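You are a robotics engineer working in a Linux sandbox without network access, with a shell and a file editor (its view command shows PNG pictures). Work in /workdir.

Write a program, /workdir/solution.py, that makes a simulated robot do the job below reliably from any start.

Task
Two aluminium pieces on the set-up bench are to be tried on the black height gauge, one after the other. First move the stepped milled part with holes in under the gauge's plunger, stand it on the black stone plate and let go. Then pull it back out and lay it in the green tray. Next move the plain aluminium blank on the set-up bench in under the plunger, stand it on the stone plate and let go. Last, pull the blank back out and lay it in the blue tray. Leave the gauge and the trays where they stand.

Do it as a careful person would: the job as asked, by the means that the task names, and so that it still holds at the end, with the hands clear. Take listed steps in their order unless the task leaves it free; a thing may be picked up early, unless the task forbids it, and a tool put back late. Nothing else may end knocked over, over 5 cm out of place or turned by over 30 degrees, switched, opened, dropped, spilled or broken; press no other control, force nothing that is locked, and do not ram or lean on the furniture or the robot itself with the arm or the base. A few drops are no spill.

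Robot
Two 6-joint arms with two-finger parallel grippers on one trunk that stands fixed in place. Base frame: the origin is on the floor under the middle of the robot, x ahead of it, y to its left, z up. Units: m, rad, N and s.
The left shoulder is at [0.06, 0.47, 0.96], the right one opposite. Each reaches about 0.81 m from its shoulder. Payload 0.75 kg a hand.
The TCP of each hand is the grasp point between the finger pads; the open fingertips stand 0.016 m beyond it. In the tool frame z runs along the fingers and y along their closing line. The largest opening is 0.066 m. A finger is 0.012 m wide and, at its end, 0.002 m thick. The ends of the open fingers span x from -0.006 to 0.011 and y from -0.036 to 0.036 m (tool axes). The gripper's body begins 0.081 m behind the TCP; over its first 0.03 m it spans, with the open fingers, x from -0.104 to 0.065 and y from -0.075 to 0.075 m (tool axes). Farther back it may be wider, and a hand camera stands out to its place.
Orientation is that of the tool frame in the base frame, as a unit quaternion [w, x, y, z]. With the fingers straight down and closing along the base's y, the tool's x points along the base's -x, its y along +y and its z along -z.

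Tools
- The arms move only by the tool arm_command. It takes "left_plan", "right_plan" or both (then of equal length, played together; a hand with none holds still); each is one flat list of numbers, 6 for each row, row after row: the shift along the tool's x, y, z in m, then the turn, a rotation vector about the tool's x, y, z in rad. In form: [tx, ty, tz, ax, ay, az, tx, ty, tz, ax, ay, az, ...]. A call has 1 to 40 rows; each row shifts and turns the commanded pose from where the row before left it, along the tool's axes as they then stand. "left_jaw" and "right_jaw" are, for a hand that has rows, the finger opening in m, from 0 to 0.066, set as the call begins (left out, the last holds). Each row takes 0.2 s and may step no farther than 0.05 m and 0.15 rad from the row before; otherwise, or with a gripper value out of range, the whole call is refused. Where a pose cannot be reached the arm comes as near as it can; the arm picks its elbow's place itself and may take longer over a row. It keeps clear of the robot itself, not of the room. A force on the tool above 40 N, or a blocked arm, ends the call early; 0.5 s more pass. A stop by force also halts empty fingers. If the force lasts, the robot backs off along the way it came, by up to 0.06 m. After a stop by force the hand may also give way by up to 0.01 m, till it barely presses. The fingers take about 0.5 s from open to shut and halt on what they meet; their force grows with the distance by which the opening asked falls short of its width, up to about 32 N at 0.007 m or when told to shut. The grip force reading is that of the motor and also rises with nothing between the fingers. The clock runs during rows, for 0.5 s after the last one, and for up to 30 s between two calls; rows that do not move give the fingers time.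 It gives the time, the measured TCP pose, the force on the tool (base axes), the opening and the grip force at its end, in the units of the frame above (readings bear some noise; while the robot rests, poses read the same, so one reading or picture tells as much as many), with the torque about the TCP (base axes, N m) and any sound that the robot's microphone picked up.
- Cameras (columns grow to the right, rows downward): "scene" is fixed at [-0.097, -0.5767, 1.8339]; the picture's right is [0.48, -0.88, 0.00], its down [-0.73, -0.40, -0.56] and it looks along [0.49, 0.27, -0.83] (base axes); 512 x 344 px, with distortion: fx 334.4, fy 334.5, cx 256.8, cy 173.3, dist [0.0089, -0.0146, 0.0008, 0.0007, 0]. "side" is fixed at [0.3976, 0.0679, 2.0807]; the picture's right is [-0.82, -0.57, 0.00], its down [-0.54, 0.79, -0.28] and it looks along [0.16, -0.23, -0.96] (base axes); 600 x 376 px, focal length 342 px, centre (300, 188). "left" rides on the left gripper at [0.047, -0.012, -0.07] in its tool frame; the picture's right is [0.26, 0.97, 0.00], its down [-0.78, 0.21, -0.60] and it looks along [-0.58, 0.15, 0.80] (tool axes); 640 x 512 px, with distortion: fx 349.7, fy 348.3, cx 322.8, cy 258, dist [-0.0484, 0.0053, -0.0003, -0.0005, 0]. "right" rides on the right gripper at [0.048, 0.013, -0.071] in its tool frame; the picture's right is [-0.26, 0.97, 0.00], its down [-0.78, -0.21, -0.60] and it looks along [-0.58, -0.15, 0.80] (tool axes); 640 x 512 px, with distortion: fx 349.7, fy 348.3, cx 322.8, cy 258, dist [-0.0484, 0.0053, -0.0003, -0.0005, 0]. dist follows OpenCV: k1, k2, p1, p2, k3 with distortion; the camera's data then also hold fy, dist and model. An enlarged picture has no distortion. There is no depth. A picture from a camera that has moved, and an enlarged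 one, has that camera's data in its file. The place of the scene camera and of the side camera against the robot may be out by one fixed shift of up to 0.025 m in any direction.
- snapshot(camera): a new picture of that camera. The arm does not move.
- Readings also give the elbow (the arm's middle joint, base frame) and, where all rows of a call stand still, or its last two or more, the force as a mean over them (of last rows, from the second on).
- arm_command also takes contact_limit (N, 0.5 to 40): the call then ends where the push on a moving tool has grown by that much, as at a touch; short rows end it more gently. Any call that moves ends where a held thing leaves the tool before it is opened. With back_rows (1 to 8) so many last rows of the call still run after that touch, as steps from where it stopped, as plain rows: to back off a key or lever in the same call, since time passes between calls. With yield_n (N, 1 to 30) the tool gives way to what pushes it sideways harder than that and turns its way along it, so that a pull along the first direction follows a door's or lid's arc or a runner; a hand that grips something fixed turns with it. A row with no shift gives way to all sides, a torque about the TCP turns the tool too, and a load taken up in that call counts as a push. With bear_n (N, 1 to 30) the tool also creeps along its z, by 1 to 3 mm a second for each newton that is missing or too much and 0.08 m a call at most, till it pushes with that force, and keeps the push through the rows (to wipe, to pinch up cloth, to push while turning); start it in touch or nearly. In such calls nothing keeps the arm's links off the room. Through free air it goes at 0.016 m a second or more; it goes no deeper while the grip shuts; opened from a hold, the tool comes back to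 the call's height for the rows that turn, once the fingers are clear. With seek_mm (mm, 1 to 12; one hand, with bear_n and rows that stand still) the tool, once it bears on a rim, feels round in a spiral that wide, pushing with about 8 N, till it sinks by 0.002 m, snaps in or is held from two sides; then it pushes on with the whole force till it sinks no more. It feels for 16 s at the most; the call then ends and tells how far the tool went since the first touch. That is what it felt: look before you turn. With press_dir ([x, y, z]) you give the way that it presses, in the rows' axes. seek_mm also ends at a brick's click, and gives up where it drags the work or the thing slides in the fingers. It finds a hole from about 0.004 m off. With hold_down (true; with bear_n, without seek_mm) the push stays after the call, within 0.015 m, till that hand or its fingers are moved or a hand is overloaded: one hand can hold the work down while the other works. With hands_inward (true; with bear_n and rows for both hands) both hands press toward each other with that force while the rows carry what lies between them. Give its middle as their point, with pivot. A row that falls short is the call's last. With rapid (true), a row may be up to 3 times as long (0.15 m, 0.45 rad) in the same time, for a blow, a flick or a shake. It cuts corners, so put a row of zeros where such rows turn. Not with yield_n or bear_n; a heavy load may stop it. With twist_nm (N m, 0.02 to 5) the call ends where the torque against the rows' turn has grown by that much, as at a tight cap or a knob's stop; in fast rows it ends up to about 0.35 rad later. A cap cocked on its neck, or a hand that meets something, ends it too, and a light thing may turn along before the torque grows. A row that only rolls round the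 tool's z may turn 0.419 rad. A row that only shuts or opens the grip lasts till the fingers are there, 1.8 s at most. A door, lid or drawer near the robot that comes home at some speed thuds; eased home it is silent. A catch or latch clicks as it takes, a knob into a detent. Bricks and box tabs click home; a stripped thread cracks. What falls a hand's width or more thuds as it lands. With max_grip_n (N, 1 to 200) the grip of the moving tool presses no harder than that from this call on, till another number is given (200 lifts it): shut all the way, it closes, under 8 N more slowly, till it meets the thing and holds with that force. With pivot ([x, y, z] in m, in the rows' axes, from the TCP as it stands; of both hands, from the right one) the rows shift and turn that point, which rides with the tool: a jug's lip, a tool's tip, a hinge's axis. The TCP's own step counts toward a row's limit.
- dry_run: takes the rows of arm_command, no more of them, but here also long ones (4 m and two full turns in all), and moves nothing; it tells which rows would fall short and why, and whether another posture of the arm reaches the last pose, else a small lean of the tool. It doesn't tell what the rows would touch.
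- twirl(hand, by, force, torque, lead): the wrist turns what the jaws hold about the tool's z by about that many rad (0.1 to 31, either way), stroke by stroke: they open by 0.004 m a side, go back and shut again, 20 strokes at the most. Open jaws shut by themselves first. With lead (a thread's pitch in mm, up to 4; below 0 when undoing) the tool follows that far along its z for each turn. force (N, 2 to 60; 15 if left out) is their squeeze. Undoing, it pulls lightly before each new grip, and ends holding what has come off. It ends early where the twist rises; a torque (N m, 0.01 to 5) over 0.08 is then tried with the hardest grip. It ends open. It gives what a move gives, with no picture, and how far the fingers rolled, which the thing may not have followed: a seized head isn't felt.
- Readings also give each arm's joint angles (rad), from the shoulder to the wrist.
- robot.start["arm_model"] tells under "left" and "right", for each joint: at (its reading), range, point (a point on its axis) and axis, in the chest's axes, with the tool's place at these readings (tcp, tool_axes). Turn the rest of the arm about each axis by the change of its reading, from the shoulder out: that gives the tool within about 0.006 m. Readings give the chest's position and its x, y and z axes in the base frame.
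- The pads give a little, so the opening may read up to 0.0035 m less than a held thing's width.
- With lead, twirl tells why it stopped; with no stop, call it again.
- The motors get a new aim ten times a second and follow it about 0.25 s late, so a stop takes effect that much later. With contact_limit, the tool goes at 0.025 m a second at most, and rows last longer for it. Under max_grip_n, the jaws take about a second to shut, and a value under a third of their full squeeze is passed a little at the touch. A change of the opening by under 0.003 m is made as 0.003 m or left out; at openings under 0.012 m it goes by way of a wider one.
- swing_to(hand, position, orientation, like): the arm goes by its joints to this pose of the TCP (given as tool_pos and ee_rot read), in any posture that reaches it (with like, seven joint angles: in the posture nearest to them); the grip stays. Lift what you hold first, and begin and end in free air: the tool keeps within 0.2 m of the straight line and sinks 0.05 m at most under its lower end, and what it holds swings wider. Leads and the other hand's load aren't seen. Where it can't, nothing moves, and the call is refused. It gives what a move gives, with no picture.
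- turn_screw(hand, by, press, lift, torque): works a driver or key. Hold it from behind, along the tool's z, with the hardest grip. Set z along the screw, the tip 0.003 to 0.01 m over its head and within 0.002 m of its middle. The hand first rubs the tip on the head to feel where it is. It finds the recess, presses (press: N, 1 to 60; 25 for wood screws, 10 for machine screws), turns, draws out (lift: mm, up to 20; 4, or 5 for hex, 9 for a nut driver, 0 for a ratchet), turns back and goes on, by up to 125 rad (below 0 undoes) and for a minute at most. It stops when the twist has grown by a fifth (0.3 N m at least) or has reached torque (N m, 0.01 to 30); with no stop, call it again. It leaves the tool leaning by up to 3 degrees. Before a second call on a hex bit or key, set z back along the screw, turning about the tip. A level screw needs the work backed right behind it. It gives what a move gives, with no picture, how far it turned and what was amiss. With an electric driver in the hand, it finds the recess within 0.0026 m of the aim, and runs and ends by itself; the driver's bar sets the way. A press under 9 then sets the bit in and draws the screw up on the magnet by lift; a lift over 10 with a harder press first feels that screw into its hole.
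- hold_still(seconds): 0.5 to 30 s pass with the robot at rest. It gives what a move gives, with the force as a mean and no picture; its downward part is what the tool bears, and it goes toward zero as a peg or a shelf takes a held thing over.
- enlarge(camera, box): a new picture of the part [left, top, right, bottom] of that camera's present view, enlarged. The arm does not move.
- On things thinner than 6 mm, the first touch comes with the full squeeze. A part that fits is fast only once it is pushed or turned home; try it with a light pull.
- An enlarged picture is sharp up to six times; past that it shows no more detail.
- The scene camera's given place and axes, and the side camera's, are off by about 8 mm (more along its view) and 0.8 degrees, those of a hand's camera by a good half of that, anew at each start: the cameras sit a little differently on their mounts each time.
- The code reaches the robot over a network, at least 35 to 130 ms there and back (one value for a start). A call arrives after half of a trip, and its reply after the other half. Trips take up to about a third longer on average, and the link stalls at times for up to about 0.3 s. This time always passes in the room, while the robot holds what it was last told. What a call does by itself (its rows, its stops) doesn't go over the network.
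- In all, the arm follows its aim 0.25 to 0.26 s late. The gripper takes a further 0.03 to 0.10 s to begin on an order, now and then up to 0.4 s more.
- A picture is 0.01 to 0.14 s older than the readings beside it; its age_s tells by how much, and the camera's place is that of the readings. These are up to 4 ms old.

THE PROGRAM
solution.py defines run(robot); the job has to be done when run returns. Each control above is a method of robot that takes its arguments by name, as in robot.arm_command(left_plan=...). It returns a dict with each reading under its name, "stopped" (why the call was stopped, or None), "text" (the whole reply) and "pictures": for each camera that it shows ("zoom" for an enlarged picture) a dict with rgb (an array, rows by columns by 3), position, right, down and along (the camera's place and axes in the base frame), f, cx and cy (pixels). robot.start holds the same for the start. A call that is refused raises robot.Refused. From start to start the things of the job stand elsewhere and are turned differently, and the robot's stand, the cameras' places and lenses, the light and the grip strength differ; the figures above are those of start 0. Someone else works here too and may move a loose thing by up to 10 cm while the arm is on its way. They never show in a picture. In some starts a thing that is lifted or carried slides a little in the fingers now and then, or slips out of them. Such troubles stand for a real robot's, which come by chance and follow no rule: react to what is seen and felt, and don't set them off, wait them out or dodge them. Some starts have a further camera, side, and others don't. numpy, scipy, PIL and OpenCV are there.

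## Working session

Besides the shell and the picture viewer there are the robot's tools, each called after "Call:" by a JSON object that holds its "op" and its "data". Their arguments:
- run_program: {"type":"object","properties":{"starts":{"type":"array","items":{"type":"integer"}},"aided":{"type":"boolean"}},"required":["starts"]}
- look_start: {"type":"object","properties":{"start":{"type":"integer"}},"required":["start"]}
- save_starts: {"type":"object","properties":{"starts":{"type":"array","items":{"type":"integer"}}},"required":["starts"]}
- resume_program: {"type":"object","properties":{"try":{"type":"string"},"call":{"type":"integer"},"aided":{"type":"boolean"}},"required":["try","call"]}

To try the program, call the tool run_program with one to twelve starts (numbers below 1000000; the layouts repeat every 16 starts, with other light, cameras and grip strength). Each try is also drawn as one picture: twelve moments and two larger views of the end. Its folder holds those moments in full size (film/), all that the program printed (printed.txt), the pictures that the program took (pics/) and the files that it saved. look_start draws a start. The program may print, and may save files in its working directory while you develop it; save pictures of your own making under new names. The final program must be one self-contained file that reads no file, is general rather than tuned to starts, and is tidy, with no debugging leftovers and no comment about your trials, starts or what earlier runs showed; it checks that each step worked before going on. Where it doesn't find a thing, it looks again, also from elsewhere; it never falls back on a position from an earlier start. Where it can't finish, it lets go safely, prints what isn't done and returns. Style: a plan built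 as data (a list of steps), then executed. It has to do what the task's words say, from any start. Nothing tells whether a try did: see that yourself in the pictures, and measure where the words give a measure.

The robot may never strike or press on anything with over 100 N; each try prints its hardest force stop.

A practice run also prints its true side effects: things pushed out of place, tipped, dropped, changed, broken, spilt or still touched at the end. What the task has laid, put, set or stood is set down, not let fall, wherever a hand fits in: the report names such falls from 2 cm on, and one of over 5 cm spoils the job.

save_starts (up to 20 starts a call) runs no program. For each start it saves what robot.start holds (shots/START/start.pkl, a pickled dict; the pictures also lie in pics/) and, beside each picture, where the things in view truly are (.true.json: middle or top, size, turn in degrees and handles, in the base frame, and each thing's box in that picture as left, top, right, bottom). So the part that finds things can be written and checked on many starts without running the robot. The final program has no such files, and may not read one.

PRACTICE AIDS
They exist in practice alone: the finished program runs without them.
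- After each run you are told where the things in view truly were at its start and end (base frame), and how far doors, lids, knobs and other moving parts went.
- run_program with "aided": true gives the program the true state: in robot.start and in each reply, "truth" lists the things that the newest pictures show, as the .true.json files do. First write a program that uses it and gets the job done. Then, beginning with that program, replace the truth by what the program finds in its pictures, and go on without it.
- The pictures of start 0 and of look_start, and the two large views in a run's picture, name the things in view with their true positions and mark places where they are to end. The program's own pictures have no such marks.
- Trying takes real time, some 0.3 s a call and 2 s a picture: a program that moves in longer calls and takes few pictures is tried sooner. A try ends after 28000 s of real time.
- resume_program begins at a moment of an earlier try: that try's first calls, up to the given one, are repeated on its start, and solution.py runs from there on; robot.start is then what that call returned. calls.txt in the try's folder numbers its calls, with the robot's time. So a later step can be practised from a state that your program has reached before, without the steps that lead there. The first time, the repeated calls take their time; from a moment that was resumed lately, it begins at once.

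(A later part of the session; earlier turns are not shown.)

```bash
cd /workdir; cat src/c_vision.py src/d_map.py
```

```text
# --------------------------------------------------------------------------
# Finding shapes in pictures by their edges
# --------------------------------------------------------------------------

def camera_pose(picture):
    axes = np.column_stack([picture["right"], picture["down"], picture["along"]])
    return frame(Rotation.from_matrix(axes).as_matrix(), picture["position"])


def look_up(image, pixels):
    table = np.ascontiguousarray(pixels, np.float32).reshape(-1, *pixels.shape[-2:])
    return cv2.remap(image, table, None, cv2.INTER_LINEAR).reshape(pixels.shape[:-1] + image.shape[2:])


class View:
    """A picture freed of distortion, the run of its edges, the eye that took it, and the camera's supposed pose."""

    def __init__(self, picture, eye, pose, scale=1.0):
        self.eye, self.pose, self.screens = eye, pose, {}
        square = np.array([[picture["f"], 0, picture["cx"]], [0, picture["f"], picture["cy"]], [0, 0, 1]])
        lens = np.array([square[0], [0, picture.get("fy", picture["f"]), picture["cy"]], square[2]])
        rgb = cv2.undistort(picture["rgb"], lens, np.array(picture.get("dist", np.zeros(5))), None, square)
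        rgb = cv2.resize(rgb.astype(np.float32), None, fx=scale, fy=scale, interpolation=cv2.INTER_AREA)
        self.focal = picture["f"] * scale
        self.centre = ((lens[:2, 2] + 0.5) * scale - 0.5).astype(np.float32)
        self.image = cv2.GaussianBlur(rgb, (0, 0), 0.9)
        self.free = np.zeros(rgb.shape[:2], np.float32)
        self.free[4:-4, 4:-4] = 1.0
        detail = self.image - cv2.GaussianBlur(self.image, (0, 0), 4.0) * 0.5
        dx, dy = (cv2.Sobel(detail, cv2.CV_32F, i, 1 - i, scale=0.125) for i in (1, 0))
        xx, yy, xy = (cv2.GaussianBlur((a * b).mean(2), (0, 0), 1.2) for a, b in ((dx, dx), (dy, dy), (dx, dy)))
        self.noise = max(float(np.sqrt(np.percentile(xx + yy, 30))), 0.1)
        self.grain = np.dstack([xx - yy, 2 * xy]) / (xx + yy + (2.5 * self.noise) ** 2)[..., None]

    def pixels(self, points, camera=None):
        seen = apply(inverse(self.pose if camera is None else camera), points)
        return seen[..., :2] / np.maximum(seen[..., 2:], 0.005) * self.focal + self.centre

    def shows(self, points):
        return look_up(self.free, self.pixels(points)) > 0.9

    def tint(self, points, channel, camera=None):
        """How far that colour channel outshines the red one at the points, from -1 to 1."""
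        rgb = look_up(self.image, self.pixels(points, camera))
        return (rgb[..., channel] - rgb[..., 0]) / (rgb[..., channel] + rgb[..., 0] + 5)

    def coloured(self, points, channel):
        """Where the picture has a strong colour of that channel at the points."""
        return (look_up(self.image, self.pixels(points)).argmax(-1) == channel) & (self.tint(points, channel) > 0.125)

    def cover(self, points, margin=3):
        """Leave the part of the picture behind these points out of account."""
        hull = cv2.convexHull(self.pixels(points).astype(np.int32))
        cv2.fillConvexPoly(self.free, hull, 0.0)
        cv2.polylines(self.free, [hull], True, 0.0, 2 * margin)

    def draw(self, edges, poses):
        """Pixel, normal, length and depth of each bit of edge, for poses given in the camera's frame."""
        edges, poses = edges.astype(np.float32), poses.astype(np.float32)
        x, y, z = np.moveaxis(poses[:, :3, :3] @ edges[:, :3].T + poses[:, :3, 3:], 1, 0)
        dx, dy, dz = np.moveaxis(poses[:, :3, :3] @ edges[:, 3:6].T, 1, 0)
        eye = -np.einsum("nij,ni->nj", poses[:, :3, :3], poses[:, :3, 3])
        faces = [eye @ face.T >= (edges[:, :3] * face).sum(1) for face in (edges[:, 6:9], edges[:, 9:12])]
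        shown = (faces[0] | faces[1]) & (z > 0.02)
        z = np.maximum(z, 0.02)
        nx, ny = y / z * dz - dy, dx - x / z * dz
        length = np.hypot(nx, ny) + 1e-9
        nx, ny = nx / length, ny / length
        scale = self.focal / z
        offset = edges[:, 12] * np.sqrt(1 + ((nx * x + ny * y) / z) ** 2)
        pixel = np.dstack([(x + nx * offset) * scale, (y + ny * offset) * scale]) + self.centre
        return pixel, np.dstack([nx, ny]), length * scale * shown, z

    def agreement(self, grain, pixel, normal):
        """1 where the picture has an edge across the normal, -1 where it has one along it."""
        found = look_up(grain, pixel)
        nx, ny = normal[..., 0], normal[..., 1]
        return found[..., 0] * (nx * nx - ny * ny) + found[..., 1] * 2 * nx * ny

    def rough_scores(self, edges, poses, blur, balanced=False):
        """How well the edges lie along the picture's, for each pose. Balanced, those along each axis count alike."""
        grain = cv2.GaussianBlur(self.grain * self.free[..., None], (0, 0), blur)
        edges = edges[::len(edges) // 110 + 1]
        groups = (edges[:, 3:6] != 0 if balanced else np.ones((len(edges), 1))).astype(np.float32)
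        scores = []
        for batch in np.array_split(poses, len(poses) // 1000 + 1):
            pixel, normal, length, _ = self.draw(edges, batch)
            length = np.minimum(length, 20.0)
            scores.append((self.agreement(grain, pixel, normal) * length @ groups / (length @ groups + 10)).mean(1))
        return np.concatenate(scores)

    def nearest_edges(self, pixel, normal, reach):
        """For each pixel, how far along its normal the likeliest edge lies, and how clear that edge is."""
        across = np.arange(-reach - 2, reach + 3)
        spots = pixel[:, None] + across[:, None] * normal[:, None]
        along = normal[:, None, ::-1] * (1, -1)
        profile = np.mean([look_up(self.image, spots + along * k) for k in (-4, -2, 0, 2, 4)], axis=0)
        slope = np.sqrt(((profile[:, 2:] - profile[:, :-2]) ** 2).mean(2)) / 2
        before, here, after = slope[:, :-2], slope[:, 1:-1], slope[:, 2:]
        agreement = np.maximum(self.agreement(self.grain, spots[:, 2:-2], normal[:, None]), 0)
        clear = (here >= before) * (here > after) * np.sqrt(agreement) * here / (here + 3 * self.noise)
        best = np.argmax(clear * np.exp(-(across[2:-2] / reach) ** 2), axis=1)
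        pick = np.arange(len(pixel)), best
        fraction = (after - before)[pick] / (2 * (2 * here - before - after)[pick] + 1e-6)
        return best - reach + np.clip(fraction, -0.5, 0.5), clear[pick]


def hidden(points, eye, placed, margin):
    """Which of the points lie behind a solid of the placed bodies (a dict of their poses)."""
    result = np.zeros(len(points), bool)
    for body, pose in placed.items():
        start, end = apply(inverse(pose), points)[:, None], apply(inverse(pose), eye)
        half = body.solids[:, 3:6] - 0.15 * body.solids[:, 6:] - 0.0007
        way = end - start + 1e-9
        low, high = ((body.solids[:, :3] + side * half - start) / way for side in (-1, 1))
        enter, leave = np.minimum(low, high).max(2), np.maximum(low, high).min(2)
        result |= ((enter < leave) & (enter > 0) & (enter < 1)
                   & (enter * np.linalg.norm(way, axis=2) > margin[:, None])).any(1)
    return result


def shown_edges(view, camera, placed, body):
    """The bits of a body's edges that are in plain view: rows, world points, pixels, normals, lengths, depths."""
    pixel, normal, length, depth = (part[0] for part in view.draw(body.edges, (inverse(camera) @ placed[body])[None]))
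    points = apply(placed[body], body.edges[:, :3])
    keep = (length > 0.5) & (look_up(view.free, pixel) > 0.9)
    keep[keep] = ~hidden(points[keep], camera[:3, 3], {**placed, **view.screens}, 1.5 * np.abs(body.edges[keep, 12]))
    return [part[keep] for part in (body.edges, points, pixel, normal, np.minimum(length, 20.0), depth)]


def support(view, camera, placed, body):
    """How many pixels of a body's edges should show, and how well the picture bears them out, from 0 to 1.

    A tray's colour has to end at its edges. A piece is marked down for a side that is missing, and for being mostly
    out of sight.
    """
    edges, _, pixel, normal, length, _ = shown_edges(view, camera, placed, body)
    if len(edges) == 0:
        return 0.0, 0.0
    miss, clear = view.nearest_edges(pixel, normal, 2)
    found = np.minimum(clear / 0.4, 1.0) * np.exp(-(miss / 2.0) ** 2)
    if body.colour is not None:
        beside = [edges[:, :3] * (1.05, 1.05, 0.0) + UP * height for height in (0.0, TRAY_RIM)]
        probes = apply(placed[body], np.array([edges[:, :3] * (0.94, 0.94, 1.0), *beside]))
        inside, low, high = view.tint(probes, body.colour, camera)
        found *= inside - np.minimum(low, high) > 0.25 * np.median(inside)
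    if not isinstance(body, Piece):
        return length.sum(), found @ length / max(length.sum(), 250.0)
    found = (found + np.clip(view.agreement(view.grain, pixel, normal) / 0.8, -1.0, 1.0)) / 2
    whole = np.minimum(view.draw(body.edges, (inverse(camera) @ placed[body])[None])[2], 20.0).sum()
    sides = [(edges[:, 3 + axis] != 0) & (edges[:, 1 - axis] * sign > 0) for axis in (0, 1) for sign in (1, -1)]
    corners = [(edges[:, 5] != 0) & (edges[:, :2] * (x, y) > 0).all(1) for x in (1, -1) for y in (1, -1)]
    sides, corners = ([part for part in parts if length[part].sum() > 20] for parts in (sides, corners))
    shares = [np.average(found[part], weights=length[part]) for part in sides + corners * (len(sides) < 3)]
    weakest = min(shares) if len(shares) > 2 else 0.0
    in_sight = min(1.0, length.sum() / whole / 0.55)
    return length.sum(), (0.75 * np.average(found, weights=length) + 0.25 * weakest) * in_sight


Fit = namedtuple("Fit", "view camera placed change spread quality overall strain")


def refine(view, prior, camera, placed, reaches=(6, 5, 4, 3, 2, 2)):
    """Draw the camera and the bodies onto the picture's edges, sought within so many pixels, round by round.

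    prior is the covariance of six numbers by which the camera may be off the view's pose, and six for each body.
    """
    firmness, first = inverse(prior), placed
    change = np.r_[difference(camera, view.pose), np.zeros(6 * len(placed))]
    for reach in reaches:
        matrix, vector = firmness.copy(), -firmness @ change
        for i, body in enumerate(placed):
            _, points, pixel, normal, length, depth = shown_edges(view, camera, placed, body)
            if len(points) == 0:
                continue
            miss, clear = view.nearest_edges(pixel, normal, reach)
            slant = -((pixel - view.centre) * normal).sum(1)
            pull = np.c_[normal * view.focal, slant] / depth[:, None] @ camera[:3, :3].T
            slopes = np.c_[-pull, -np.cross(points - camera[:3, 3], pull),
                           pull, np.cross(points - placed[body][:3, 3], pull)]
            weight = clear * length / 25 / (1 + (miss / (0.5 * reach)) ** 2) / (0.4 * reach) ** 2
            rows = np.r_[:6, 6 + 6 * i:12 + 6 * i]
            matrix[np.ix_(rows, rows)] += slopes.T @ (slopes * weight[:, None])
            vector[rows] += slopes.T @ (miss * weight)
        change = change + np.linalg.solve(matrix, vector)
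        camera = nudged(view.pose, change[:6])
        placed = {body: nudged(first[body], part) for body, part in zip(first, change[6:].reshape(-1, 6))}
    lengths, shares = np.array([support(view, camera, placed, body) for body in placed]).reshape(-1, 2).T
    return Fit(view, camera, placed, change, inverse(matrix), dict(zip(placed, shares)),
               shares @ lengths / max(lengths.sum(), 100.0), 0.004 * change @ firmness @ change)


def distinct(view, edges, poses, scores, count):
    """Indices of the best poses, leaving out those that look like a better one."""
    order = np.argsort(-scores)[:400]
    pixel = view.draw(edges[::len(edges) // 20 + 1], poses[order])[0]
    chosen = []
    for i in range(len(order)):
        if len(chosen) < count and all(np.abs(pixel[i] - pixel[k]).mean() > 5 for k in chosen):
            chosen.append(i)
    return order[chosen]


def homed(scores, start, changes):
    """The pose near start that does best by scores(poses, blur), in two rounds of the changes."""
    for share, blur in ((1.0, 3.0), (0.4, 2.0)):
        near = nudged(start, changes * share)
        start = near[np.argmax(scores(near, blur))]
    return start


def find_camera(view, prior, placed):
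    """The best fit of the camera to the placed bodies, sought all over its doubt against the first of them."""
    def scores(cameras, blur):
        return view.rough_scores(edges, inverse(cameras), blur)

    fits = [refine(view, prior, view.pose, placed, (*wide, 4, 3, 2, 2)) for wide in ((), (10, 8, 6, 5))]
    rows = [np.zeros((0, 13))]
    for body, pose in placed.items():
        edges, points = shown_edges(view, view.pose, placed, body)[:2]
        rows.append(np.c_[points, edges[:, 3:6] @ pose[:3, :3].T, np.zeros((len(edges), 6)), edges[:, 12]])
    edges = np.vstack(rows)
    if len(edges) >= 15:
        relative = np.eye(6, len(prior))
        relative[:3, 6:9] = -np.eye(3)
        changes = np.random.default_rng(0).multivariate_normal(np.zeros(6), relative @ prior @ relative.T, 30000)
        cameras = nudged(view.pose, changes)
        for start in cameras[distinct(view, edges, inverse(cameras), scores(cameras, 4.0), 6)]:
            fits.append(refine(view, prior, homed(scores, start, changes[:1500] * 0.4), placed))
    return max(fits, key=lambda fit: fit.overall - fit.strain)


def find_body(looks, placed, body, poses, doubt):
    """Likely places of one more body, within that doubt of one of the poses; for each, a fit to each of the looks.

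    A look is a view, the prior for it and the placed bodies, and the pose of its camera.
    """
    def scores(guesses, blur):
        return sum(view.rough_scores(body.edges, inverse(camera) @ guesses, blur, len(looks) > 1)
                   for view, _, camera in looks)

    spread = np.diag((8 * doubt + 1e-5) ** 2)
    changes = np.random.default_rng(0).normal(size=(150 * np.count_nonzero(doubt), 6)) * doubt
    best = distinct(looks[-1][0], body.edges, inverse(looks[-1][2]) @ poses, scores(poses, 2.5), 10)
    return [[refine(view, block_diag(prior, spread), camera, {**placed, body: start}) for view, prior, camera in looks]
            for start in (homed(scores, start, changes) for start in poses[best])]


# --------------------------------------------------------------------------
# The map: where the things, the cameras and the hands truly are
# --------------------------------------------------------------------------

LEVEL_STEP = np.array([0.003, 0.003, 0.0, 0.0, 0.0, 0.06])  # about how far the nearest upright guess is off


def merit(fit, body):
    """How believable a fit of the body is."""
    return fit.quality[body] - fit.strain


class Map:
    """One Kalman filter over the places of the bodies and the errors of the eyes, which are cameras and arms."""

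    def __init__(self, bodies):
        self.bodies, self.rows, self.spread = bodies, {}, np.zeros((0, 0))
        self.misses = {body: [] for body in bodies}  # where a close look has not found it

    def loosen(self, part, doubt, keep=0.0):
        """Keep only that share of the part's old doubt and its ties to the others, and add a new doubt."""
        if part not in self.rows:
            self.rows[part] = len(self.spread) + np.arange(len(doubt))
            self.spread = np.pad(self.spread, (0, len(doubt)))
        rows = self.rows[part]
        self.spread[:, rows] *= keep
        self.spread.T[:, rows] *= keep
        self.spread[rows, rows] += np.square(doubt)

    def placed(self, but=None):
        return {body: body.pose for body in self.bodies if body.pose is not None and body is not but}

    def prior(self, view, placed):
        """How the camera and the bodies hang on the filter's numbers, and the covariance that this gives them."""
        slopes = np.zeros((6 + 6 * len(placed), len(self.spread)))
        slopes[:6, self.rows[view.eye]] = view.eye.slopes()
        for i, body in enumerate(placed):
            slopes[6 + 6 * i + np.arange(6), self.rows[body]] = 1.0
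        noise = np.r_[[0.0007] * 3, [0.002] * 3, [0.0006, 0.0006, 1e-5, 1e-5, 1e-5, 0.004] * len(placed)]
        return slopes, slopes @ self.spread @ slopes.T + np.diag(noise ** 2)

    def learn(self, fit):
        slopes, prior = self.prior(fit.view, fit.placed)
        gain = self.spread @ slopes.T @ inverse(prior)
        self.spread -= gain @ (prior - fit.spread) @ gain.T
        self.spread = (self.spread + self.spread.T) / 2
        for part, rows in self.rows.items():
            part.adjust(gain[rows] @ fit.change)

    def fit(self, view, placed):
        return find_camera(view, self.prior(view, placed)[1], placed)

    def look(self, view, body):
        """A view made ready for seeking the body: its camera is fitted to the other bodies."""
        others = self.placed(but=body)
        known = self.fit(view, others)
        return view, self.prior(view, others)[1], known.camera if known.overall > SEEN else view.pose

    def search(self, view, body, centre, radius):
        """The best fit of the body, upright within radius of centre; None if the view shows no place for it."""
        poses = self.standing(view, body, centre, radius)
        found = find_body([self.look(view, body)], self.placed(but=body), body, poses, LEVEL_STEP) if len(poses) else []
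        return max((fits[0] for fits in found), key=lambda fit: merit(fit, body), default=None)

    def search_fallen(self, looks, piece, radius):
        """Adopt the pose of a piece, any way up, that all the looks bear out best; say whether there is one."""
        def belief(fits):
            return np.mean([merit(fit, piece) for fit in fits]) - 0.07 * (tilt_of(fits[0].placed[piece]) > 0.001)

        guesses = ((self.standing(looks[-1][0], piece, piece.place, radius), LEVEL_STEP),
                   (self.tumbled(piece, piece.place, radius), np.repeat([0.003, 0.09], 3)))
        found = [fits for poses, step in guesses if len(poses)
                 for fits in find_body(looks, self.placed(but=piece), piece, poses, step)]
        best = max(found, key=belief)
        if belief(best) > 0.45:
            self.adopt(best[-1], piece)
        return belief(best) > 0.45

    def adopt(self, fit, body):
        """Put the body where a search has found it."""
        body.pose = fit.placed[body]
        self.loosen(body, body.doubt(0.1, 0.5))
        placed = self.placed()
        self.learn(refine(fit.view, self.prior(fit.view, placed)[1], fit.camera, placed, (3, 2, 2)))

    def sight(self, view, body, radius, enough=SEEN):
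        """Look for the body in a view, first where it should be and then within radius; learn from it if it shows."""
        fit = self.fit(view, {body: body.pose, **self.placed(but=body)})
        if merit(fit, body) < body.sure and not body.is_tilted:
            other = self.search(view, body, body.place, radius)
            if other and merit(other, body) > max(merit(fit, body) + 0.05, SEEN):
                self.adopt(other, body)
                return True
        if merit(fit, body) > enough:
            self.learn(fit)
        return merit(fit, body) > enough

    def floor(self, points):
        """The height of the bench, or of the tray or plate that lies on it, under each of the points."""
        heights = np.full(np.shape(points)[:-1], BENCH)
        for stand in self.placed():
            if isinstance(stand, Stand):
                heights = np.maximum(heights, stand.height_under(points))
        return heights

    def tumbled(self, piece, centre, radius):
        """Poses of a piece any way up within radius of centre, let down so that they rest on two sides."""
        cells, steps = span(-0.16, 0.16, 0.002), span(-radius, radius, 0.007)
        ground = self.floor(centre + np.stack(np.meshgrid(cells, cells, 0.0), -1)[:, :, 0]).astype(np.float32)
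        spots, sides = np.column_stack(combinations(steps, steps)), level(span(0, 315, 45) * DEGREE)
        poses = []
        for attitude in frame(Rotation.random(4000, 0).as_matrix()) @ frame(position=-piece.middle):
            points = apply(attitude, piece.points)
            points = points[points[:, 2] < 0.008]
            rises = look_up(ground, (spots[:, None] + points[:, :2] - cells[0]) / 0.002) - points[:, 2]
            touching = rises > rises.max(1, keepdims=True) - 0.007
            steady = (touching @ (points @ sides.T > 0).astype(np.float32)).all(1)
            poses.append(shifted(attitude, np.c_[spots + centre[:2], rises.max(1) - 0.002][steady]))
        return np.concatenate(poses)

    def standing(self, view, body, centre, radius):
        """Upright poses that the body could have, in view and within reach of the job."""
        steps = span(-radius, radius, 0.005 if isinstance(body, Piece) else 0.007)
        spots = np.column_stack(combinations(centre[0] + steps, centre[1] + steps, BENCH))
        if isinstance(body, Piece):
            spots[:, 2] = self.floor(spots)
        keep = view.shows(spots + UP * 0.02) & (np.abs(spots[:, :2] - (0.64, -0.08)) < (0.17, 0.77)).all(1)
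        for other in self.placed(but=body):
            keep &= other.distance(spots + UP * 0.016) > 0.014
        for miss in self.misses[body] if isinstance(view.eye, FixedCamera) else []:
            keep &= np.linalg.norm(spots - miss, axis=1) > 0.025
        if body.colour is not None:
            ring = level(span(0, 315, 45) * DEGREE) * 0.08
            keep &= view.coloured(spots[:, None] + ring, body.colour).mean(1) > 0.6
        return upright(spots[keep, None], body.yaws + (0.0 if body.pose is None else body.yaw)).reshape(-1, 4, 4)


class FixedCamera:
    """A camera that stands in the room, a little off its given place."""

    DOUBT = np.array([0.015] * 3 + [0.012] * 3)

    def __init__(self, robot, name, chart):
        self.robot, self.name = robot, name
        self.picture = robot.start["pictures"][name]
        self.pose = camera_pose(self.picture)
        chart.loosen(self, self.DOUBT)

    def slopes(self):
        return np.eye(6)

    def adjust(self, change):
        self.pose = nudged(self.pose, change)

    def enlarged(self, centre, radius):
        """An enlarged picture of what lies within radius of centre; None if that is out of sight."""
        x, y, depth = apply(inverse(self.pose), centre)
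        size = np.array(self.picture["rgb"].shape[1::-1])
        pixel = np.array([x, y]) / depth * self.picture["f"] + (self.picture["cx"], self.picture["cy"])
        if depth < 0.1 or np.any(np.abs(pixel - size / 2) > size / 2 + 0.5 * radius / depth * self.picture["f"]):
            return None
        half = size / size[1] * np.clip(radius / depth * self.picture["f"], size[1] / 12, size[1] / 2)
        pixel = np.clip(pixel, half, size - half)
        corners = np.r_[pixel - half, pixel + half].round().astype(int).tolist()
        return self.robot.enlarge(camera=self.name, box=corners)["pictures"]["zoom"]

    def view(self, picture):
        return View(picture, self, self.pose)
```

```bash
cd /workdir; cat src/e_arm.py src/f_plan.py
```

```text
# --------------------------------------------------------------------------
# Moving an arm
# --------------------------------------------------------------------------

class Setback(Exception):
    """Something did not go as planned; the step may be tried again."""


class Overload(Setback):
    """An arm has stopped because of the force on it."""


class Shortfall(Setback):
    """An arm has not got to a pose that it was sent to."""


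Held = namedtuple("Held", "body hold width")  # hold is the tool's pose in the body's frame


def friction(joints, load):
    """How far each joint's aim has to lead it to make it go backward (first row) and forward (second row)."""
    lifting = 0.03 + 0.03 * np.sin(joints[1])
    leads = np.array([[-0.003, -lifting, -0.014, -0.004, -0.006, -0.003], [0.003, -0.002, 0.004, 0.005, 0.004, 0.003]])
    return leads - load * np.array([0.0, 0.028, 0.013, 0.0, 0.006, 0.0])


class Arm:
    """An arm with its hand and camera. Joints are as they read; poses are where the tool truly is."""

    LOW = np.array([-1.5, -0.6, 0.25, -2.5, 0.17, -2.8])
    HIGH = np.array([1.5, 1.5, 2.45, 2.5, 2.1, 2.8])
    LEVERS = np.array([0.7, 0.6, 0.45, 0.2, 0.2, 0.2])
    OFFSET_DOUBT = np.array([1.6, 1.0, 1.5, 4.0, 2.0, 3.0]) * DEGREE
    LOCAL_DOUBT = np.array([0.0025] * 3 + [0.009] * 3)
    STRENGTH = 14.5  # N m that the shoulder can be trusted to raise

    def __init__(self, robot, side, chart):
        self.robot, self.side, self.map = robot, side, chart
        self.chain = Chain(robot.start["arm_model"][side], np.array(robot.start["chest position"]))
        self.read(robot.start)
        self.aim = self.last_look = self.chain.pose(self.joints)
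        self.bias = np.zeros((2, 6))  # what the joints need beyond friction()
        self.errors = np.zeros(12)  # offsets of the joints, then a nudge of the tool that holds only nearby
        self.mount = self.given_mount = inverse(self.aim) @ camera_pose(robot.start["pictures"][side])
        self.mount_quality = 0.0
        self.held = None
        self.load = 0.0  # kg that the hand bears; below zero it presses down
        self.points = hand_points(side, OPEN)
        chart.loosen(self, np.r_[self.OFFSET_DOUBT, self.LOCAL_DOUBT])

    def read(self, reply):
        rotation = Rotation.from_quat(np.roll(reply[self.side + "_ee_rot"], -1)).as_matrix()
        self.joints = self.chain.joints(frame(rotation, reply[self.side + "_tool_pos"]))
        self.gap = reply[self.side + "_finger_gap"]

    def pose_at(self, joints, errors=None):
        errors = self.errors if errors is None else errors
        return nudged(self.chain.pose(joints + errors[:6]), errors[6:])

    @property
    def pose(self):
        return self.pose_at(self.joints)

    def distance(self, points):
        return np.linalg.norm((points - self.chain.shoulder)[..., :2], axis=-1)

    def joints_for(self, poses, least_bend=0.27):
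        """Joints for the poses; out of reach, those that come nearest."""
        return self.chain.joints(nudged(poses, -self.errors[6:]), least_bend + self.errors[2]) - self.errors[:6]

    def effort(self, poses, load=0.0, least_bend=0.1):
        """A cost that grows as the elbow or the wrist straightens, and is infinite beyond the joints' limits."""
        joints = self.joints_for(poses, least_bend)
        cost = (np.maximum(0.75 - joints[..., 2], 0) / 0.35) ** 2 + (np.maximum(0.5 - joints[..., 4], 0) / 0.25) ** 2
        cost += load * (np.maximum(0.9 - joints[..., 2], 0) / 0.1) ** 2
        return np.where(((joints > self.LOW) & (joints < self.HIGH)).all(-1), cost, np.inf)

    def overstrain(self, joints, load):
        """By how much the torque of the arm's weight and its load is beyond the shoulder's strength."""
        reach = self.distance(self.chain.pose(joints)[..., :3, 3])
        return np.maximum(5.5 * np.sin(joints[..., 1]) + (11.3 + 9.8 * load) * reach - self.STRENGTH, 0.0)

    def slopes(self):
        camera = self.pose @ self.mount
        return np.column_stack([difference(self.pose_at(self.joints, self.errors + step) @ self.mount, camera)
                                for step in np.eye(12) * 1e-5]) / 1e-5

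    def adjust(self, change):
        self.errors = self.errors + change

    def view(self):
        """A picture from the hand. The fingers in it show how the camera sits on the hand, and are then covered."""
        picture = self.robot.snapshot(camera=self.side)["pictures"][self.side]
        reading = camera_pose(picture) @ inverse(self.given_mount)
        keep = np.exp(-separation(reading, self.last_look) / 0.2)
        self.joints, self.last_look = self.chain.joints(reading), reading
        self.errors[6:] *= keep
        self.map.loosen(self, np.r_[[0.0005] * 6, self.LOCAL_DOUBT * np.sqrt(1 - keep ** 2)], np.repeat([1.0, keep], 6))
        if self.mount_quality < 0.85:
            prior = np.diag(np.repeat([0.003, 0.006, 1e-6, 1e-6], 3) ** 2)
            fingers = {seen_fingers(self.side, self.gap): frame()}
            fit = find_camera(View(picture, self, self.given_mount), prior, fingers)
            if fit.overall > self.mount_quality:
                self.mount, self.mount_quality = fit.camera, fit.overall
        view = View(picture, self, self.pose @ self.mount, 0.625)
        for side in (1, -1):
            view.cover(apply(self.pose, finger_corners(self.gap, side)))
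        if self.held:
            view.cover(apply(self.pose @ inverse(self.held.hold), self.held.body.points), 8)
        return view

    def send(self, aims, **options):
        """Command the arm through the poses, in rows that are short enough."""
        rows = []
        for aim in aims:
            for pose in straight(self.aim, aim, 0.028)[1:]:
                step, self.aim = inverse(self.aim) @ pose, pose
                rows.append(np.r_[step[:3, 3], turn_vector(step[:3, :3])])
        for first in range(0, len(rows), 40):
            plan = np.ravel(rows[first:first + 40]).tolist()
            reply = self.robot.arm_command(**{self.side + "_plan": plan}, **options)
            self.read(reply)
            stop, short = reply["stopped"], any("reach" in key for key in reply)
            if stop or short:
                self.anchor()
                kind = Shortfall if not stop else Overload if "force" in stop else Setback
                raise kind(f"the {self.side} arm was held up: {stop or 'a pose is out of its reach'}")

    def anchor(self):
        """Set the robot's aim to where the arm stands, so that it is known."""
        self.aim = self.chain.pose(self.joints)
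        orientation = np.roll(Rotation.from_matrix(self.aim[:3, :3]).as_quat(), 1).tolist()
        with suppress(self.robot.Refused):
            self.read(self.robot.swing_to(hand=self.side, position=self.aim[:3, 3].tolist(), orientation=orientation))

    def follow(self, route, pace, learn=True):
        """Go through the joints of the route. A stretched arm may read its own friction as a bump; it tries on."""
        for tries_left in (2, 1, 0):
            try:
                return self.drive(route, pace, learn)
            except Overload:
                if not tries_left or self.joints[2] > 0.85:
                    raise
                route = route[np.linalg.norm((route - self.joints) * self.LEVERS, axis=1).argmin():]

    def drive(self, route, pace, learn):
        """Command the route, easing in and out, and lead each joint by as much as it will trail."""
        if self.load > 0 and self.overstrain(self.joints, self.load) and route[-1, 1] > self.joints[1] - 0.04:
            route = self.chain.leant(route, self.joints[1])
        route = np.vstack([self.joints, route])
        lengths = np.r_[0.0, np.cumsum(np.linalg.norm(np.diff(route, axis=0) * self.LEVERS, axis=1))]
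        shares = (1 - np.cos(np.linspace(0, np.pi, int(1.6 * lengths[-1] / pace) + 3))) / 2
        goals = np.column_stack([np.interp(shares * lengths[-1], lengths, column) for column in route.T])
        at, run, aims = self.joints, np.zeros(6), []
        for goal in goals[1:]:
            step = np.where(np.abs(goal - at) > 0.001, goal - at, 0.0)
            run = np.where(step * run < 0, step, run + step)
            backward, forward = friction(goal, self.load) + self.bias
            leads = (forward + backward) / 2 + np.sign(run) * (forward - backward) / 2
            aims += [at + leads] * (not aims)
            at = at + step
            aims.append(at + leads)
        self.send(self.chain.pose(np.array(aims + aims[-1:])))
        if learn:
            missed = np.array([run < 0, run > 0]) * np.clip(at - self.joints, -0.02, 0.02)
            self.bias = np.clip(self.bias + missed, -0.03, 0.03)

    def settle(self, pose, tolerance=0.0015, tries=4):
        """Close in on a pose that the arm has come near."""
        goal = self.joints_for(pose)
        for _ in range(tries):
            if separation(self.pose, self.pose_at(goal), 0.05) < tolerance:
                break
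            self.follow(goal[None], 0.01)

    def line(self, pose, pace=0.015, learn=True):
        self.follow(self.joints_for(straight(self.pose, pose, 0.01)[1:]), pace, learn)

    def reach(self, pose, tolerance=0.0015):
        self.line(pose)
        self.settle(pose, tolerance)

    def jaw(self, opening, force=200.0):
        with suppress(Shortfall):
            self.send([self.aim] * 4, **{self.side + "_jaw": opening}, max_grip_n=force)


# --------------------------------------------------------------------------
# Choosing grips and ways
# --------------------------------------------------------------------------

STAND_OFF = 0.075  # how far back along its fingers a hand begins an approach
PLUNGER_RISE = 0.024
Motion = namedtuple("Motion", "cost arm lifting hold width way goal", defaults=(np.inf,) + (None,) * 6)


def clearance(points, poses, obstacles):
    """For each pose, how far the points that it carries stay from the obstacles and from the bench."""
    moved = apply(poses, points)
    return np.min([moved[..., 2] - BENCH] + [body.distance(moved) for body in obstacles], axis=0).min(-1)


def cramp(room, wanted=0.014):
    """A cost that grows as room gets scarce."""
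    return np.where(room < 0.003, np.inf, (np.maximum(wanted - room, 0) / 0.005) ** 2)


def least(things, costs, count):
    """At most that many of the things, those of least finite cost, and their costs."""
    best = np.argsort(costs)[:min(np.isfinite(costs).sum(), count)]
    return things[best], costs[best]


def cheapest(costs, surcharge):
    """The least total of a cost and its surcharge, and its index; surcharges are worked out only as needed."""
    order = least(np.arange(len(costs)), costs, 8000)[0]
    best = np.inf, 0
    for first in range(0, len(order), 200):
        batch = order[first:first + 200]
        if costs[batch[0]] >= best[0]:
            break
        totals = costs[batch] + surcharge(batch)
        best = min(best, (totals.min(), batch[totals.argmin()]))
    return best


def pad_pose(point, heading, dip):
    """The tool's pose that has the fingers touch at the point."""
    return tool_pose(point, heading, dip) @ inverse(PAD)


def squared(hold):
    """A hold of a piece once the shutting fingers have turned the piece square to them."""
    pad = (hold @ PAD)[..., :3, 3]
    return upright(pad, -wrapped(bearing(hold[..., 1]), np.pi / 2)) @ shifted(hold, -pad)


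def leaving_effort(arm, poses):
    """The effort of drawing the hand back along its fingers from the poses; its last part need not be exact."""
    return 0.3 * arm.effort(backed(poses, 0.025)) + 0.2 * arm.effort(backed(poses, STAND_OFF), least_bend=0.3)


def approach_effort(arm, poses, load=0.0):
    return arm.effort(poses, load) + leaving_effort(arm, poses)


def approach_room(arm, poses, obstacles):
    return clearance(arm.points, np.array([poses, backed(poses, 0.035)]), obstacles).min(0)


def holds(arm, piece, pose, lifting, obstacles):
    """The arm's best holds of a piece at that pose, and their costs. One that is only slid may be held off centre."""
    quarters = (0, 1, 2, 3) if piece.length < OPEN - 0.009 else (0, 2)
    skews = span(-15, 15, 7.5) if lifting or pose[2, 3] < BENCH + PLATE_TOP / 2 else [0.0]
    dips = (20, 25, 30, 35, 40, 45, 50, 57, 65, 73, 81, 88) if lifting else span(16, 46, 2.5)
    quarter, skew, dip, back = combinations(quarters, skews, dips, span(0.0, 0.033, 0.0055))
    across = quarter % 2 == 1
    points = UP * (piece.height - 0.011) - back[:, None] * level(quarter * np.pi / 2)
    grips = pad_pose(points, quarter * np.pi / 2 + skew * DEGREE, dip * DEGREE)
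    costs = (skew / 9) ** 2 + across + (back / (0.007 if lifting else 0.022)) ** 2 + ((dip - 55) / 50) ** 2
    costs += approach_effort(arm, pose @ grips, piece.mass * lifting)
    costs[(back > np.where(across, piece.width, piece.length) / 2 - 0.005) | (across & (skew != 0))] = np.inf
    grips, costs = least(grips, costs, 400)
    return least(grips, costs + cramp(approach_room(arm, pose @ grips, obstacles)), 90)


def plan_motion(arm, piece, pose, routes, route_costs, lifting, obstacles):
    """The arm's best Motion to bring a piece from pose along one of the routes. Lifted, it may land a bit tilted.

    A route is a row of poses of the piece. The Motion's hold is the tool's pose in the piece's frame, width is the
    opening that this takes, and way holds the tool's poses along the route.
    """
    grips, grip_costs = holds(arm, piece, pose, lifting, obstacles)
    routes = np.concatenate([routes, routes @ upright(np.zeros(3), np.pi)])
    tilts = np.array([0.0, -5.0, 5.0, -10.0, 10.0] if lifting else [0.0])
    tilted = squared(grips) @ (PAD @ frame(turn(LEFT, tilts * DEGREE)) @ inverse(PAD))[:, None]
    ways = routes[:, None, None] @ tilted[:, :, None]
    yawing = wrapped(bearing(routes[:, -1, :, 0]) - bearing(pose[:, 0]))
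    first = arm.joints_for(pose @ grips)
    changes = arm.joints_for(ways) - first[:, None]
    rolling, raising = np.abs(changes[..., 3::2]).max((-1, -2)), np.maximum(-changes[..., -1, 1], 0) * lifting
    costs = np.tile(route_costs, 2)[:, None, None] + (tilts[:, None] / 7) ** 2 + grip_costs
    costs += arm.effort(ways, piece.mass * (lifting or routes.shape[1] > 1)).max(-1)
    costs += np.minimum(arm.overstrain(first, piece.mass) / 0.2, raising / 0.015) ** 2
    costs += (yawing[:, None, None] ** 2 + (rolling / 1.5) ** 4) * (0.2 if lifting else 2.0)
    across = np.abs(grips[:, 1, 1]) < 0.7
    if routes.shape[1] > 1:
        costs[..., across] = np.inf
    ways, shut = ways.reshape(-1, *routes.shape[1:]), hand_points(arm.side, piece.width)
    skirt = piece.raised[piece.raised[:, 2] == piece.raised[:, 2].min()]

    def surcharge(batch):
        way, grip = ways[batch], grips[batch % len(grips)]
        rooms = [approach_room(arm, way[:, -1], obstacles), clearance(shut, way, obstacles).min(1)]
        for share in () if lifting else (0.0, 0.35, 0.7):
            passing = partway(pose @ grip, way[:, 0], share)
            rooms.append(clearance(shut, passing, obstacles))
            rooms.append(clearance(skirt, passing @ inverse(squared(grip)), obstacles) + 0.014 * (1 - share))
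        return leaving_effort(arm, way[:, -1]) + cramp(np.min(rooms, axis=0))

    cost, best = cheapest(costs.ravel(), surcharge)
    if np.isinf(cost):
        return Motion()
    route, _, grip = np.unravel_index(best, costs.shape)
    width = piece.length if across[grip] else piece.width
    return Motion(cost, arm, lifting, grips[grip], width, ways[best], routes[route, -1])


def loose_holds(arm, piece, obstacles):
    """The arm's best holds of a fallen piece, across any two of its faces and from any side; their costs and widths."""
    grips, costs, widths = [], [], []
    for solid in np.unique([piece.solids[0], block(piece.width, piece.length, 0.0, piece.height)], axis=0):
        for axis in np.flatnonzero((solid[3:6] > 0.01) & (2 * solid[3:6] < OPEN - 0.009)):
            steps, room = span(-0.015, 0.015, 0.005), np.maximum(solid[3:6] - 0.007, 0.0) * (np.arange(3) != axis)
            pads = np.column_stack(combinations(steps, steps, steps)) + piece.middle
            pads = np.unique(np.clip(pads, solid[:3] - room, solid[:3] + room), axis=0)
            square = np.roll(np.eye(3), axis - 1, axis=0)
            attitudes = np.array([square, square @ turn(UP, np.pi)])[:, None] @ turn(LEFT, span(0, 350, 10) * DEGREE)
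            grips.append((frame(attitudes, pads[:, None, None]) @ inverse(PAD)).reshape(-1, 4, 4))
            levers = np.linalg.norm(np.delete(pads - piece.middle, axis, axis=1), axis=1)
            costs.append(np.repeat((levers * piece.mass / 0.0025) ** 2, 72))
            widths.append(np.full(72 * len(pads), 2 * solid[3 + axis]))
    grips, costs, widths = map(np.concatenate, (grips, costs, widths))
    poses = piece.pose @ grips
    costs += approach_effort(arm, poses, piece.mass) + np.where(poses[:, 2, 2] < -0.2, 0.0, np.inf)
    order, costs = least(np.arange(len(grips)), costs, 900)
    for width in np.unique(widths):
        alike = widths[order] == width
        fingers = apply(grips[order[alike]], hand_points(arm.side, width + 0.008))
        costs[alike] += cramp(distance_to(piece.solids, fingers).min(1), 0.0)
    order, costs = least(order, costs + cramp(approach_room(arm, poses[order], obstacles)), 120)
    return grips[order], costs, widths[order]


def plan_righting(arm, piece, goals, goal_costs, obstacles):
    """The arm's best Motion to lift a fallen piece and turn it to one of the goals."""
    grips, grip_costs, widths = loose_holds(arm, piece, obstacles)
    ends = goals[:, None] @ grips
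    rolling = np.abs(arm.joints_for(ends) - arm.joints_for(piece.pose @ grips))[..., 3::2].max(-1)
    costs = goal_costs[:, None] + grip_costs + arm.effort(ends, piece.mass) + (rolling / 1.5) ** 2
    costs[ends[..., 2, 2] > -0.3] = np.inf
    ends = ends.reshape(-1, 4, 4)

    def surcharge(batch):
        start, end = piece.pose @ grips[batch % len(grips)], ends[batch]
        passing = [arm.effort(shifted(partway(start, end, share), UP * 0.07)) for share in span(0.0, 0.9, 0.1)]
        return np.max(passing, axis=0) + leaving_effort(arm, end) + cramp(approach_room(arm, end, obstacles))

    cost, best = cheapest(costs.ravel(), surcharge)
    if np.isinf(cost):
        return Motion()
    goal, grip = divmod(best, len(grips))
    return Motion(cost, arm, True, grips[grip], widths[grip], ends[best, None], goals[goal])


def best_of(motions):
    return min(motions, key=lambda motion: motion.cost, default=Motion())


def tipping_routes(piece, pose, goals, costs, gauge):
    """Routes from pose to the goals on which a piece lifts the plunger by itself, and their costs."""
    leans, beyond, lifts = np.transpose([(0, -15, 0), *piece.tipping, (0, 1000 * piece.width / 2, 0)])
    pivots = frame(position=-np.outer(np.sign(leans), LEFT) * piece.solids[0, 4])
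    route, mirror = frame(turn(AHEAD, -leans * DEGREE)) @ pivots, np.diag([1.0, -1.0, 1.0, 1.0])
    route[:, 1, 3] += beyond / 1000 - apply(route, (0.0, piece.width / 2, piece.height))[:, 1]
    route[:, 2, 3] += lifts / 1000
    route[0, 0, 3] = -piece.length / 2 - 0.01
    routes = np.concatenate([goals @ route, goals @ mirror @ route @ mirror])
    firsts = routes[:, 0, :3, 3]
    lead_in = shifted(pose, np.array([0.3, 0.6])[:, None, None] * (firsts - pose[:3, 3]))
    room = clearance(piece.raised, lead_in, [gauge]).min(0)
    costs = np.tile(costs, 2) + cramp(room, 0.01) + (np.linalg.norm(firsts - pose[:3, 3], axis=1) / 0.05) ** 2
    return least(routes, costs, 60)


def free_goals(piece, goals, costs, obstacles):
    """The best of the goals where the piece has room to stand, as routes of one pose, and their costs."""
    return least(goals[:, None], costs + cramp(clearance(piece.raised, goals, obstacles)), 300)


def carrying_way(arm, end, obstacles):
    """Joints from above the hand to above end that keep it and its piece low but clear; None if there are none.

    The way bows toward the robot to pass what is tall, and dips the hand to keep the wrist from straightening.
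    Where the load is too much for the shoulder, the elbow does the lifting.
    """
    piece = arm.held.body
    points = np.vstack([arm.points, apply(inverse(arm.held.hold), piece.points)])
    lifts, line = span(0.012, 0.08, 0.004), straight(arm.pose, end, 0.012)
    steps = np.arange(len(line))
    middle = np.sin(steps / steps[-1] * np.pi).clip(0) ** 0.6
    lean = min(arm.joints[1], arm.joints_for(end)[1]) if arm.overstrain(arm.joints, piece.mass) else -np.pi
    best = np.inf, None
    for extra, bow, dip in sorted((20 * bow + dip / 15, bow, dip) for bow in span(0, 0.1, 0.02) for dip in (0, 9, 18)):
        if extra >= best[0]:
            break
        way = shifted(line @ frame(turn(LEFT, dip * DEGREE * middle)), -np.outer(middle, AHEAD * bow))
        joints = arm.chain.leant(arm.joints_for(shifted(way[:, None], np.outer(lifts, UP))), lean)
        poses = arm.pose_at(joints)
        room = np.minimum(clearance(points, poses, obstacles), 0.019)
        lowest = (room >= room.max(1, keepdims=True) - 0.002).argmax(1)
        chosen = steps, (lowest - 2 * (np.abs(steps[:, None] - steps) - 1).clip(0)).max(1)
        cost = extra + cramp(room[chosen].min(), 0.017) + 0.5 * arm.effort(poses[chosen], piece.mass).mean()
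        if cost < best[0]:
            best = cost, joints[chosen]
    return best[1]


def drawn_back(arm, joints):
    """Joints that have the hand steeper, higher and nearer the shoulder."""
    pose = arm.pose_at(joints)
    position = pose[:3, 3] + UP * 0.06 - 0.08 * level(joints[0])
    heading = joints[0] + 0.6 * wrapped(bearing(pose[:, 1]) - np.pi / 2 - joints[0])
    return arm.joints_for(tool_pose(position, heading, 60 * DEGREE), least_bend=0.5)


def resting(arm):
    return arm.chain.joints(tool_pose(arm.chain.shoulder + (0.3, 0.0, 0.15), 0.0, 75 * DEGREE))


def leg(arm, start, end):
    """Joints from start to end, with the hand going straight where the arm can do that smoothly."""
    joints = arm.joints_for(straight(arm.pose_at(start), arm.pose_at(end), 0.01))
    smooth = np.abs(np.diff(joints, axis=0)).max() < 0.25 and joints[:, 4].min() > arm.LOW[4]
    return joints if smooth else np.linspace(start, end, 30)


def travelling_way(arm, goal, obstacles):
    """Joints on a way to the goal for an empty hand, with as few detours as leave room enough."""
    leave, enter = drawn_back(arm, arm.joints), drawn_back(arm, goal)
    wanted = min(0.028, clearance(arm.points, arm.pose_at(np.array([arm.joints, goal])), obstacles).min() - 0.003)
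    best = -np.inf, None
    for stops in ([], [leave], [enter], [leave, enter], [leave, drawn_back(arm, leave), drawn_back(arm, enter), enter],
                  [leave, resting(arm), enter]):
        route = np.vstack([leg(arm, start, end) for start, end in zip([arm.joints, *stops], [*stops, goal])])
        room = clearance(arm.points, arm.pose_at(route), obstacles).min()
        if room >= wanted:
            return route
        best = max(best, (room, route), key=lambda way: way[0])
    if best[0] < min(0.008, wanted - 0.002):
        raise Setback(f"there is no free way for the {arm.side} hand")
    return best[1]


def viewpoint(arm, point, distance, obstacles):
    """Joints from which the hand's camera has the point in plain view, about that far ahead of the fingers."""
    swing, dip, extra = combinations((0, -12, 12, -25, 25), span(35, 75, 5), span(0.0, 0.15, 0.025))
    poses = tool_pose(point, bearing(point - arm.chain.shoulder) + swing * DEGREE, dip * DEGREE)
    poses = poses @ frame(position=np.outer(distance + extra, (0.22, 0.0, -1.0)))
    costs = arm.effort(poses) + (swing / 25) ** 2 + ((dip - 60) / 15) ** 2 + extra / 0.04
    cost, best = cheapest(costs, lambda batch: cramp(clearance(arm.points, poses[batch], obstacles), 0.035))
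    return arm.joints_for(poses[best]) if np.isfinite(cost) else None


def plunger_hold(arm, gauge, obstacles):
    """A pose that grips the plunger by its knob and from which it can be lifted; None if there is none."""
    heading, dip = combinations(span(-60, 60, 4), span(2, 38, 4))
    poses = backed(pad_pose(gauge.place + UP * KNOB_HEIGHT, heading * DEGREE, dip * DEGREE), -0.002)
    ends = np.array([poses, shifted(poses, UP * PLUNGER_RISE)])
    costs = approach_effort(arm, ends).mean(0) + (dip / 40) ** 2
    cost, best = cheapest(costs, lambda batch: cramp(approach_room(arm, ends[:, batch], obstacles).min(0), 0.018))
    return poses[best] if np.isfinite(cost) else None


def plan_push(arm, piece, obstacles):
    """The first and last pose, in the piece's frame, of a push on its near side that turns it; or None."""
    end, swing, dip = combinations((-1, 1), span(-30, 30, 10) * DEGREE, span(35, 65, 5) * DEGREE)
    shoulder = piece.local(arm.chain.shoulder)
    near = np.sign(shoulder[1])
    heading = -near * np.pi / 2 + swing
    points = np.outer(end, AHEAD) * (piece.length / 2 - 0.012) + LEFT * near * piece.width / 2 + UP * 0.024
    pushes = np.array([pad_pose(points - LEFT * near * way, heading, dip) for way in (-0.018, 0.03)])
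    poses = piece.pose @ pushes
    costs = approach_effort(arm, poses[0]) + arm.effort(poses[1]) + (swing / 0.3) ** 2 + end * shoulder[0] / 0.03
    cost, best = cheapest(costs, lambda batch: cramp(approach_room(arm, poses[:, batch], obstacles).min(0)))
    return pushes[:, best] if np.isfinite(cost) else None
```

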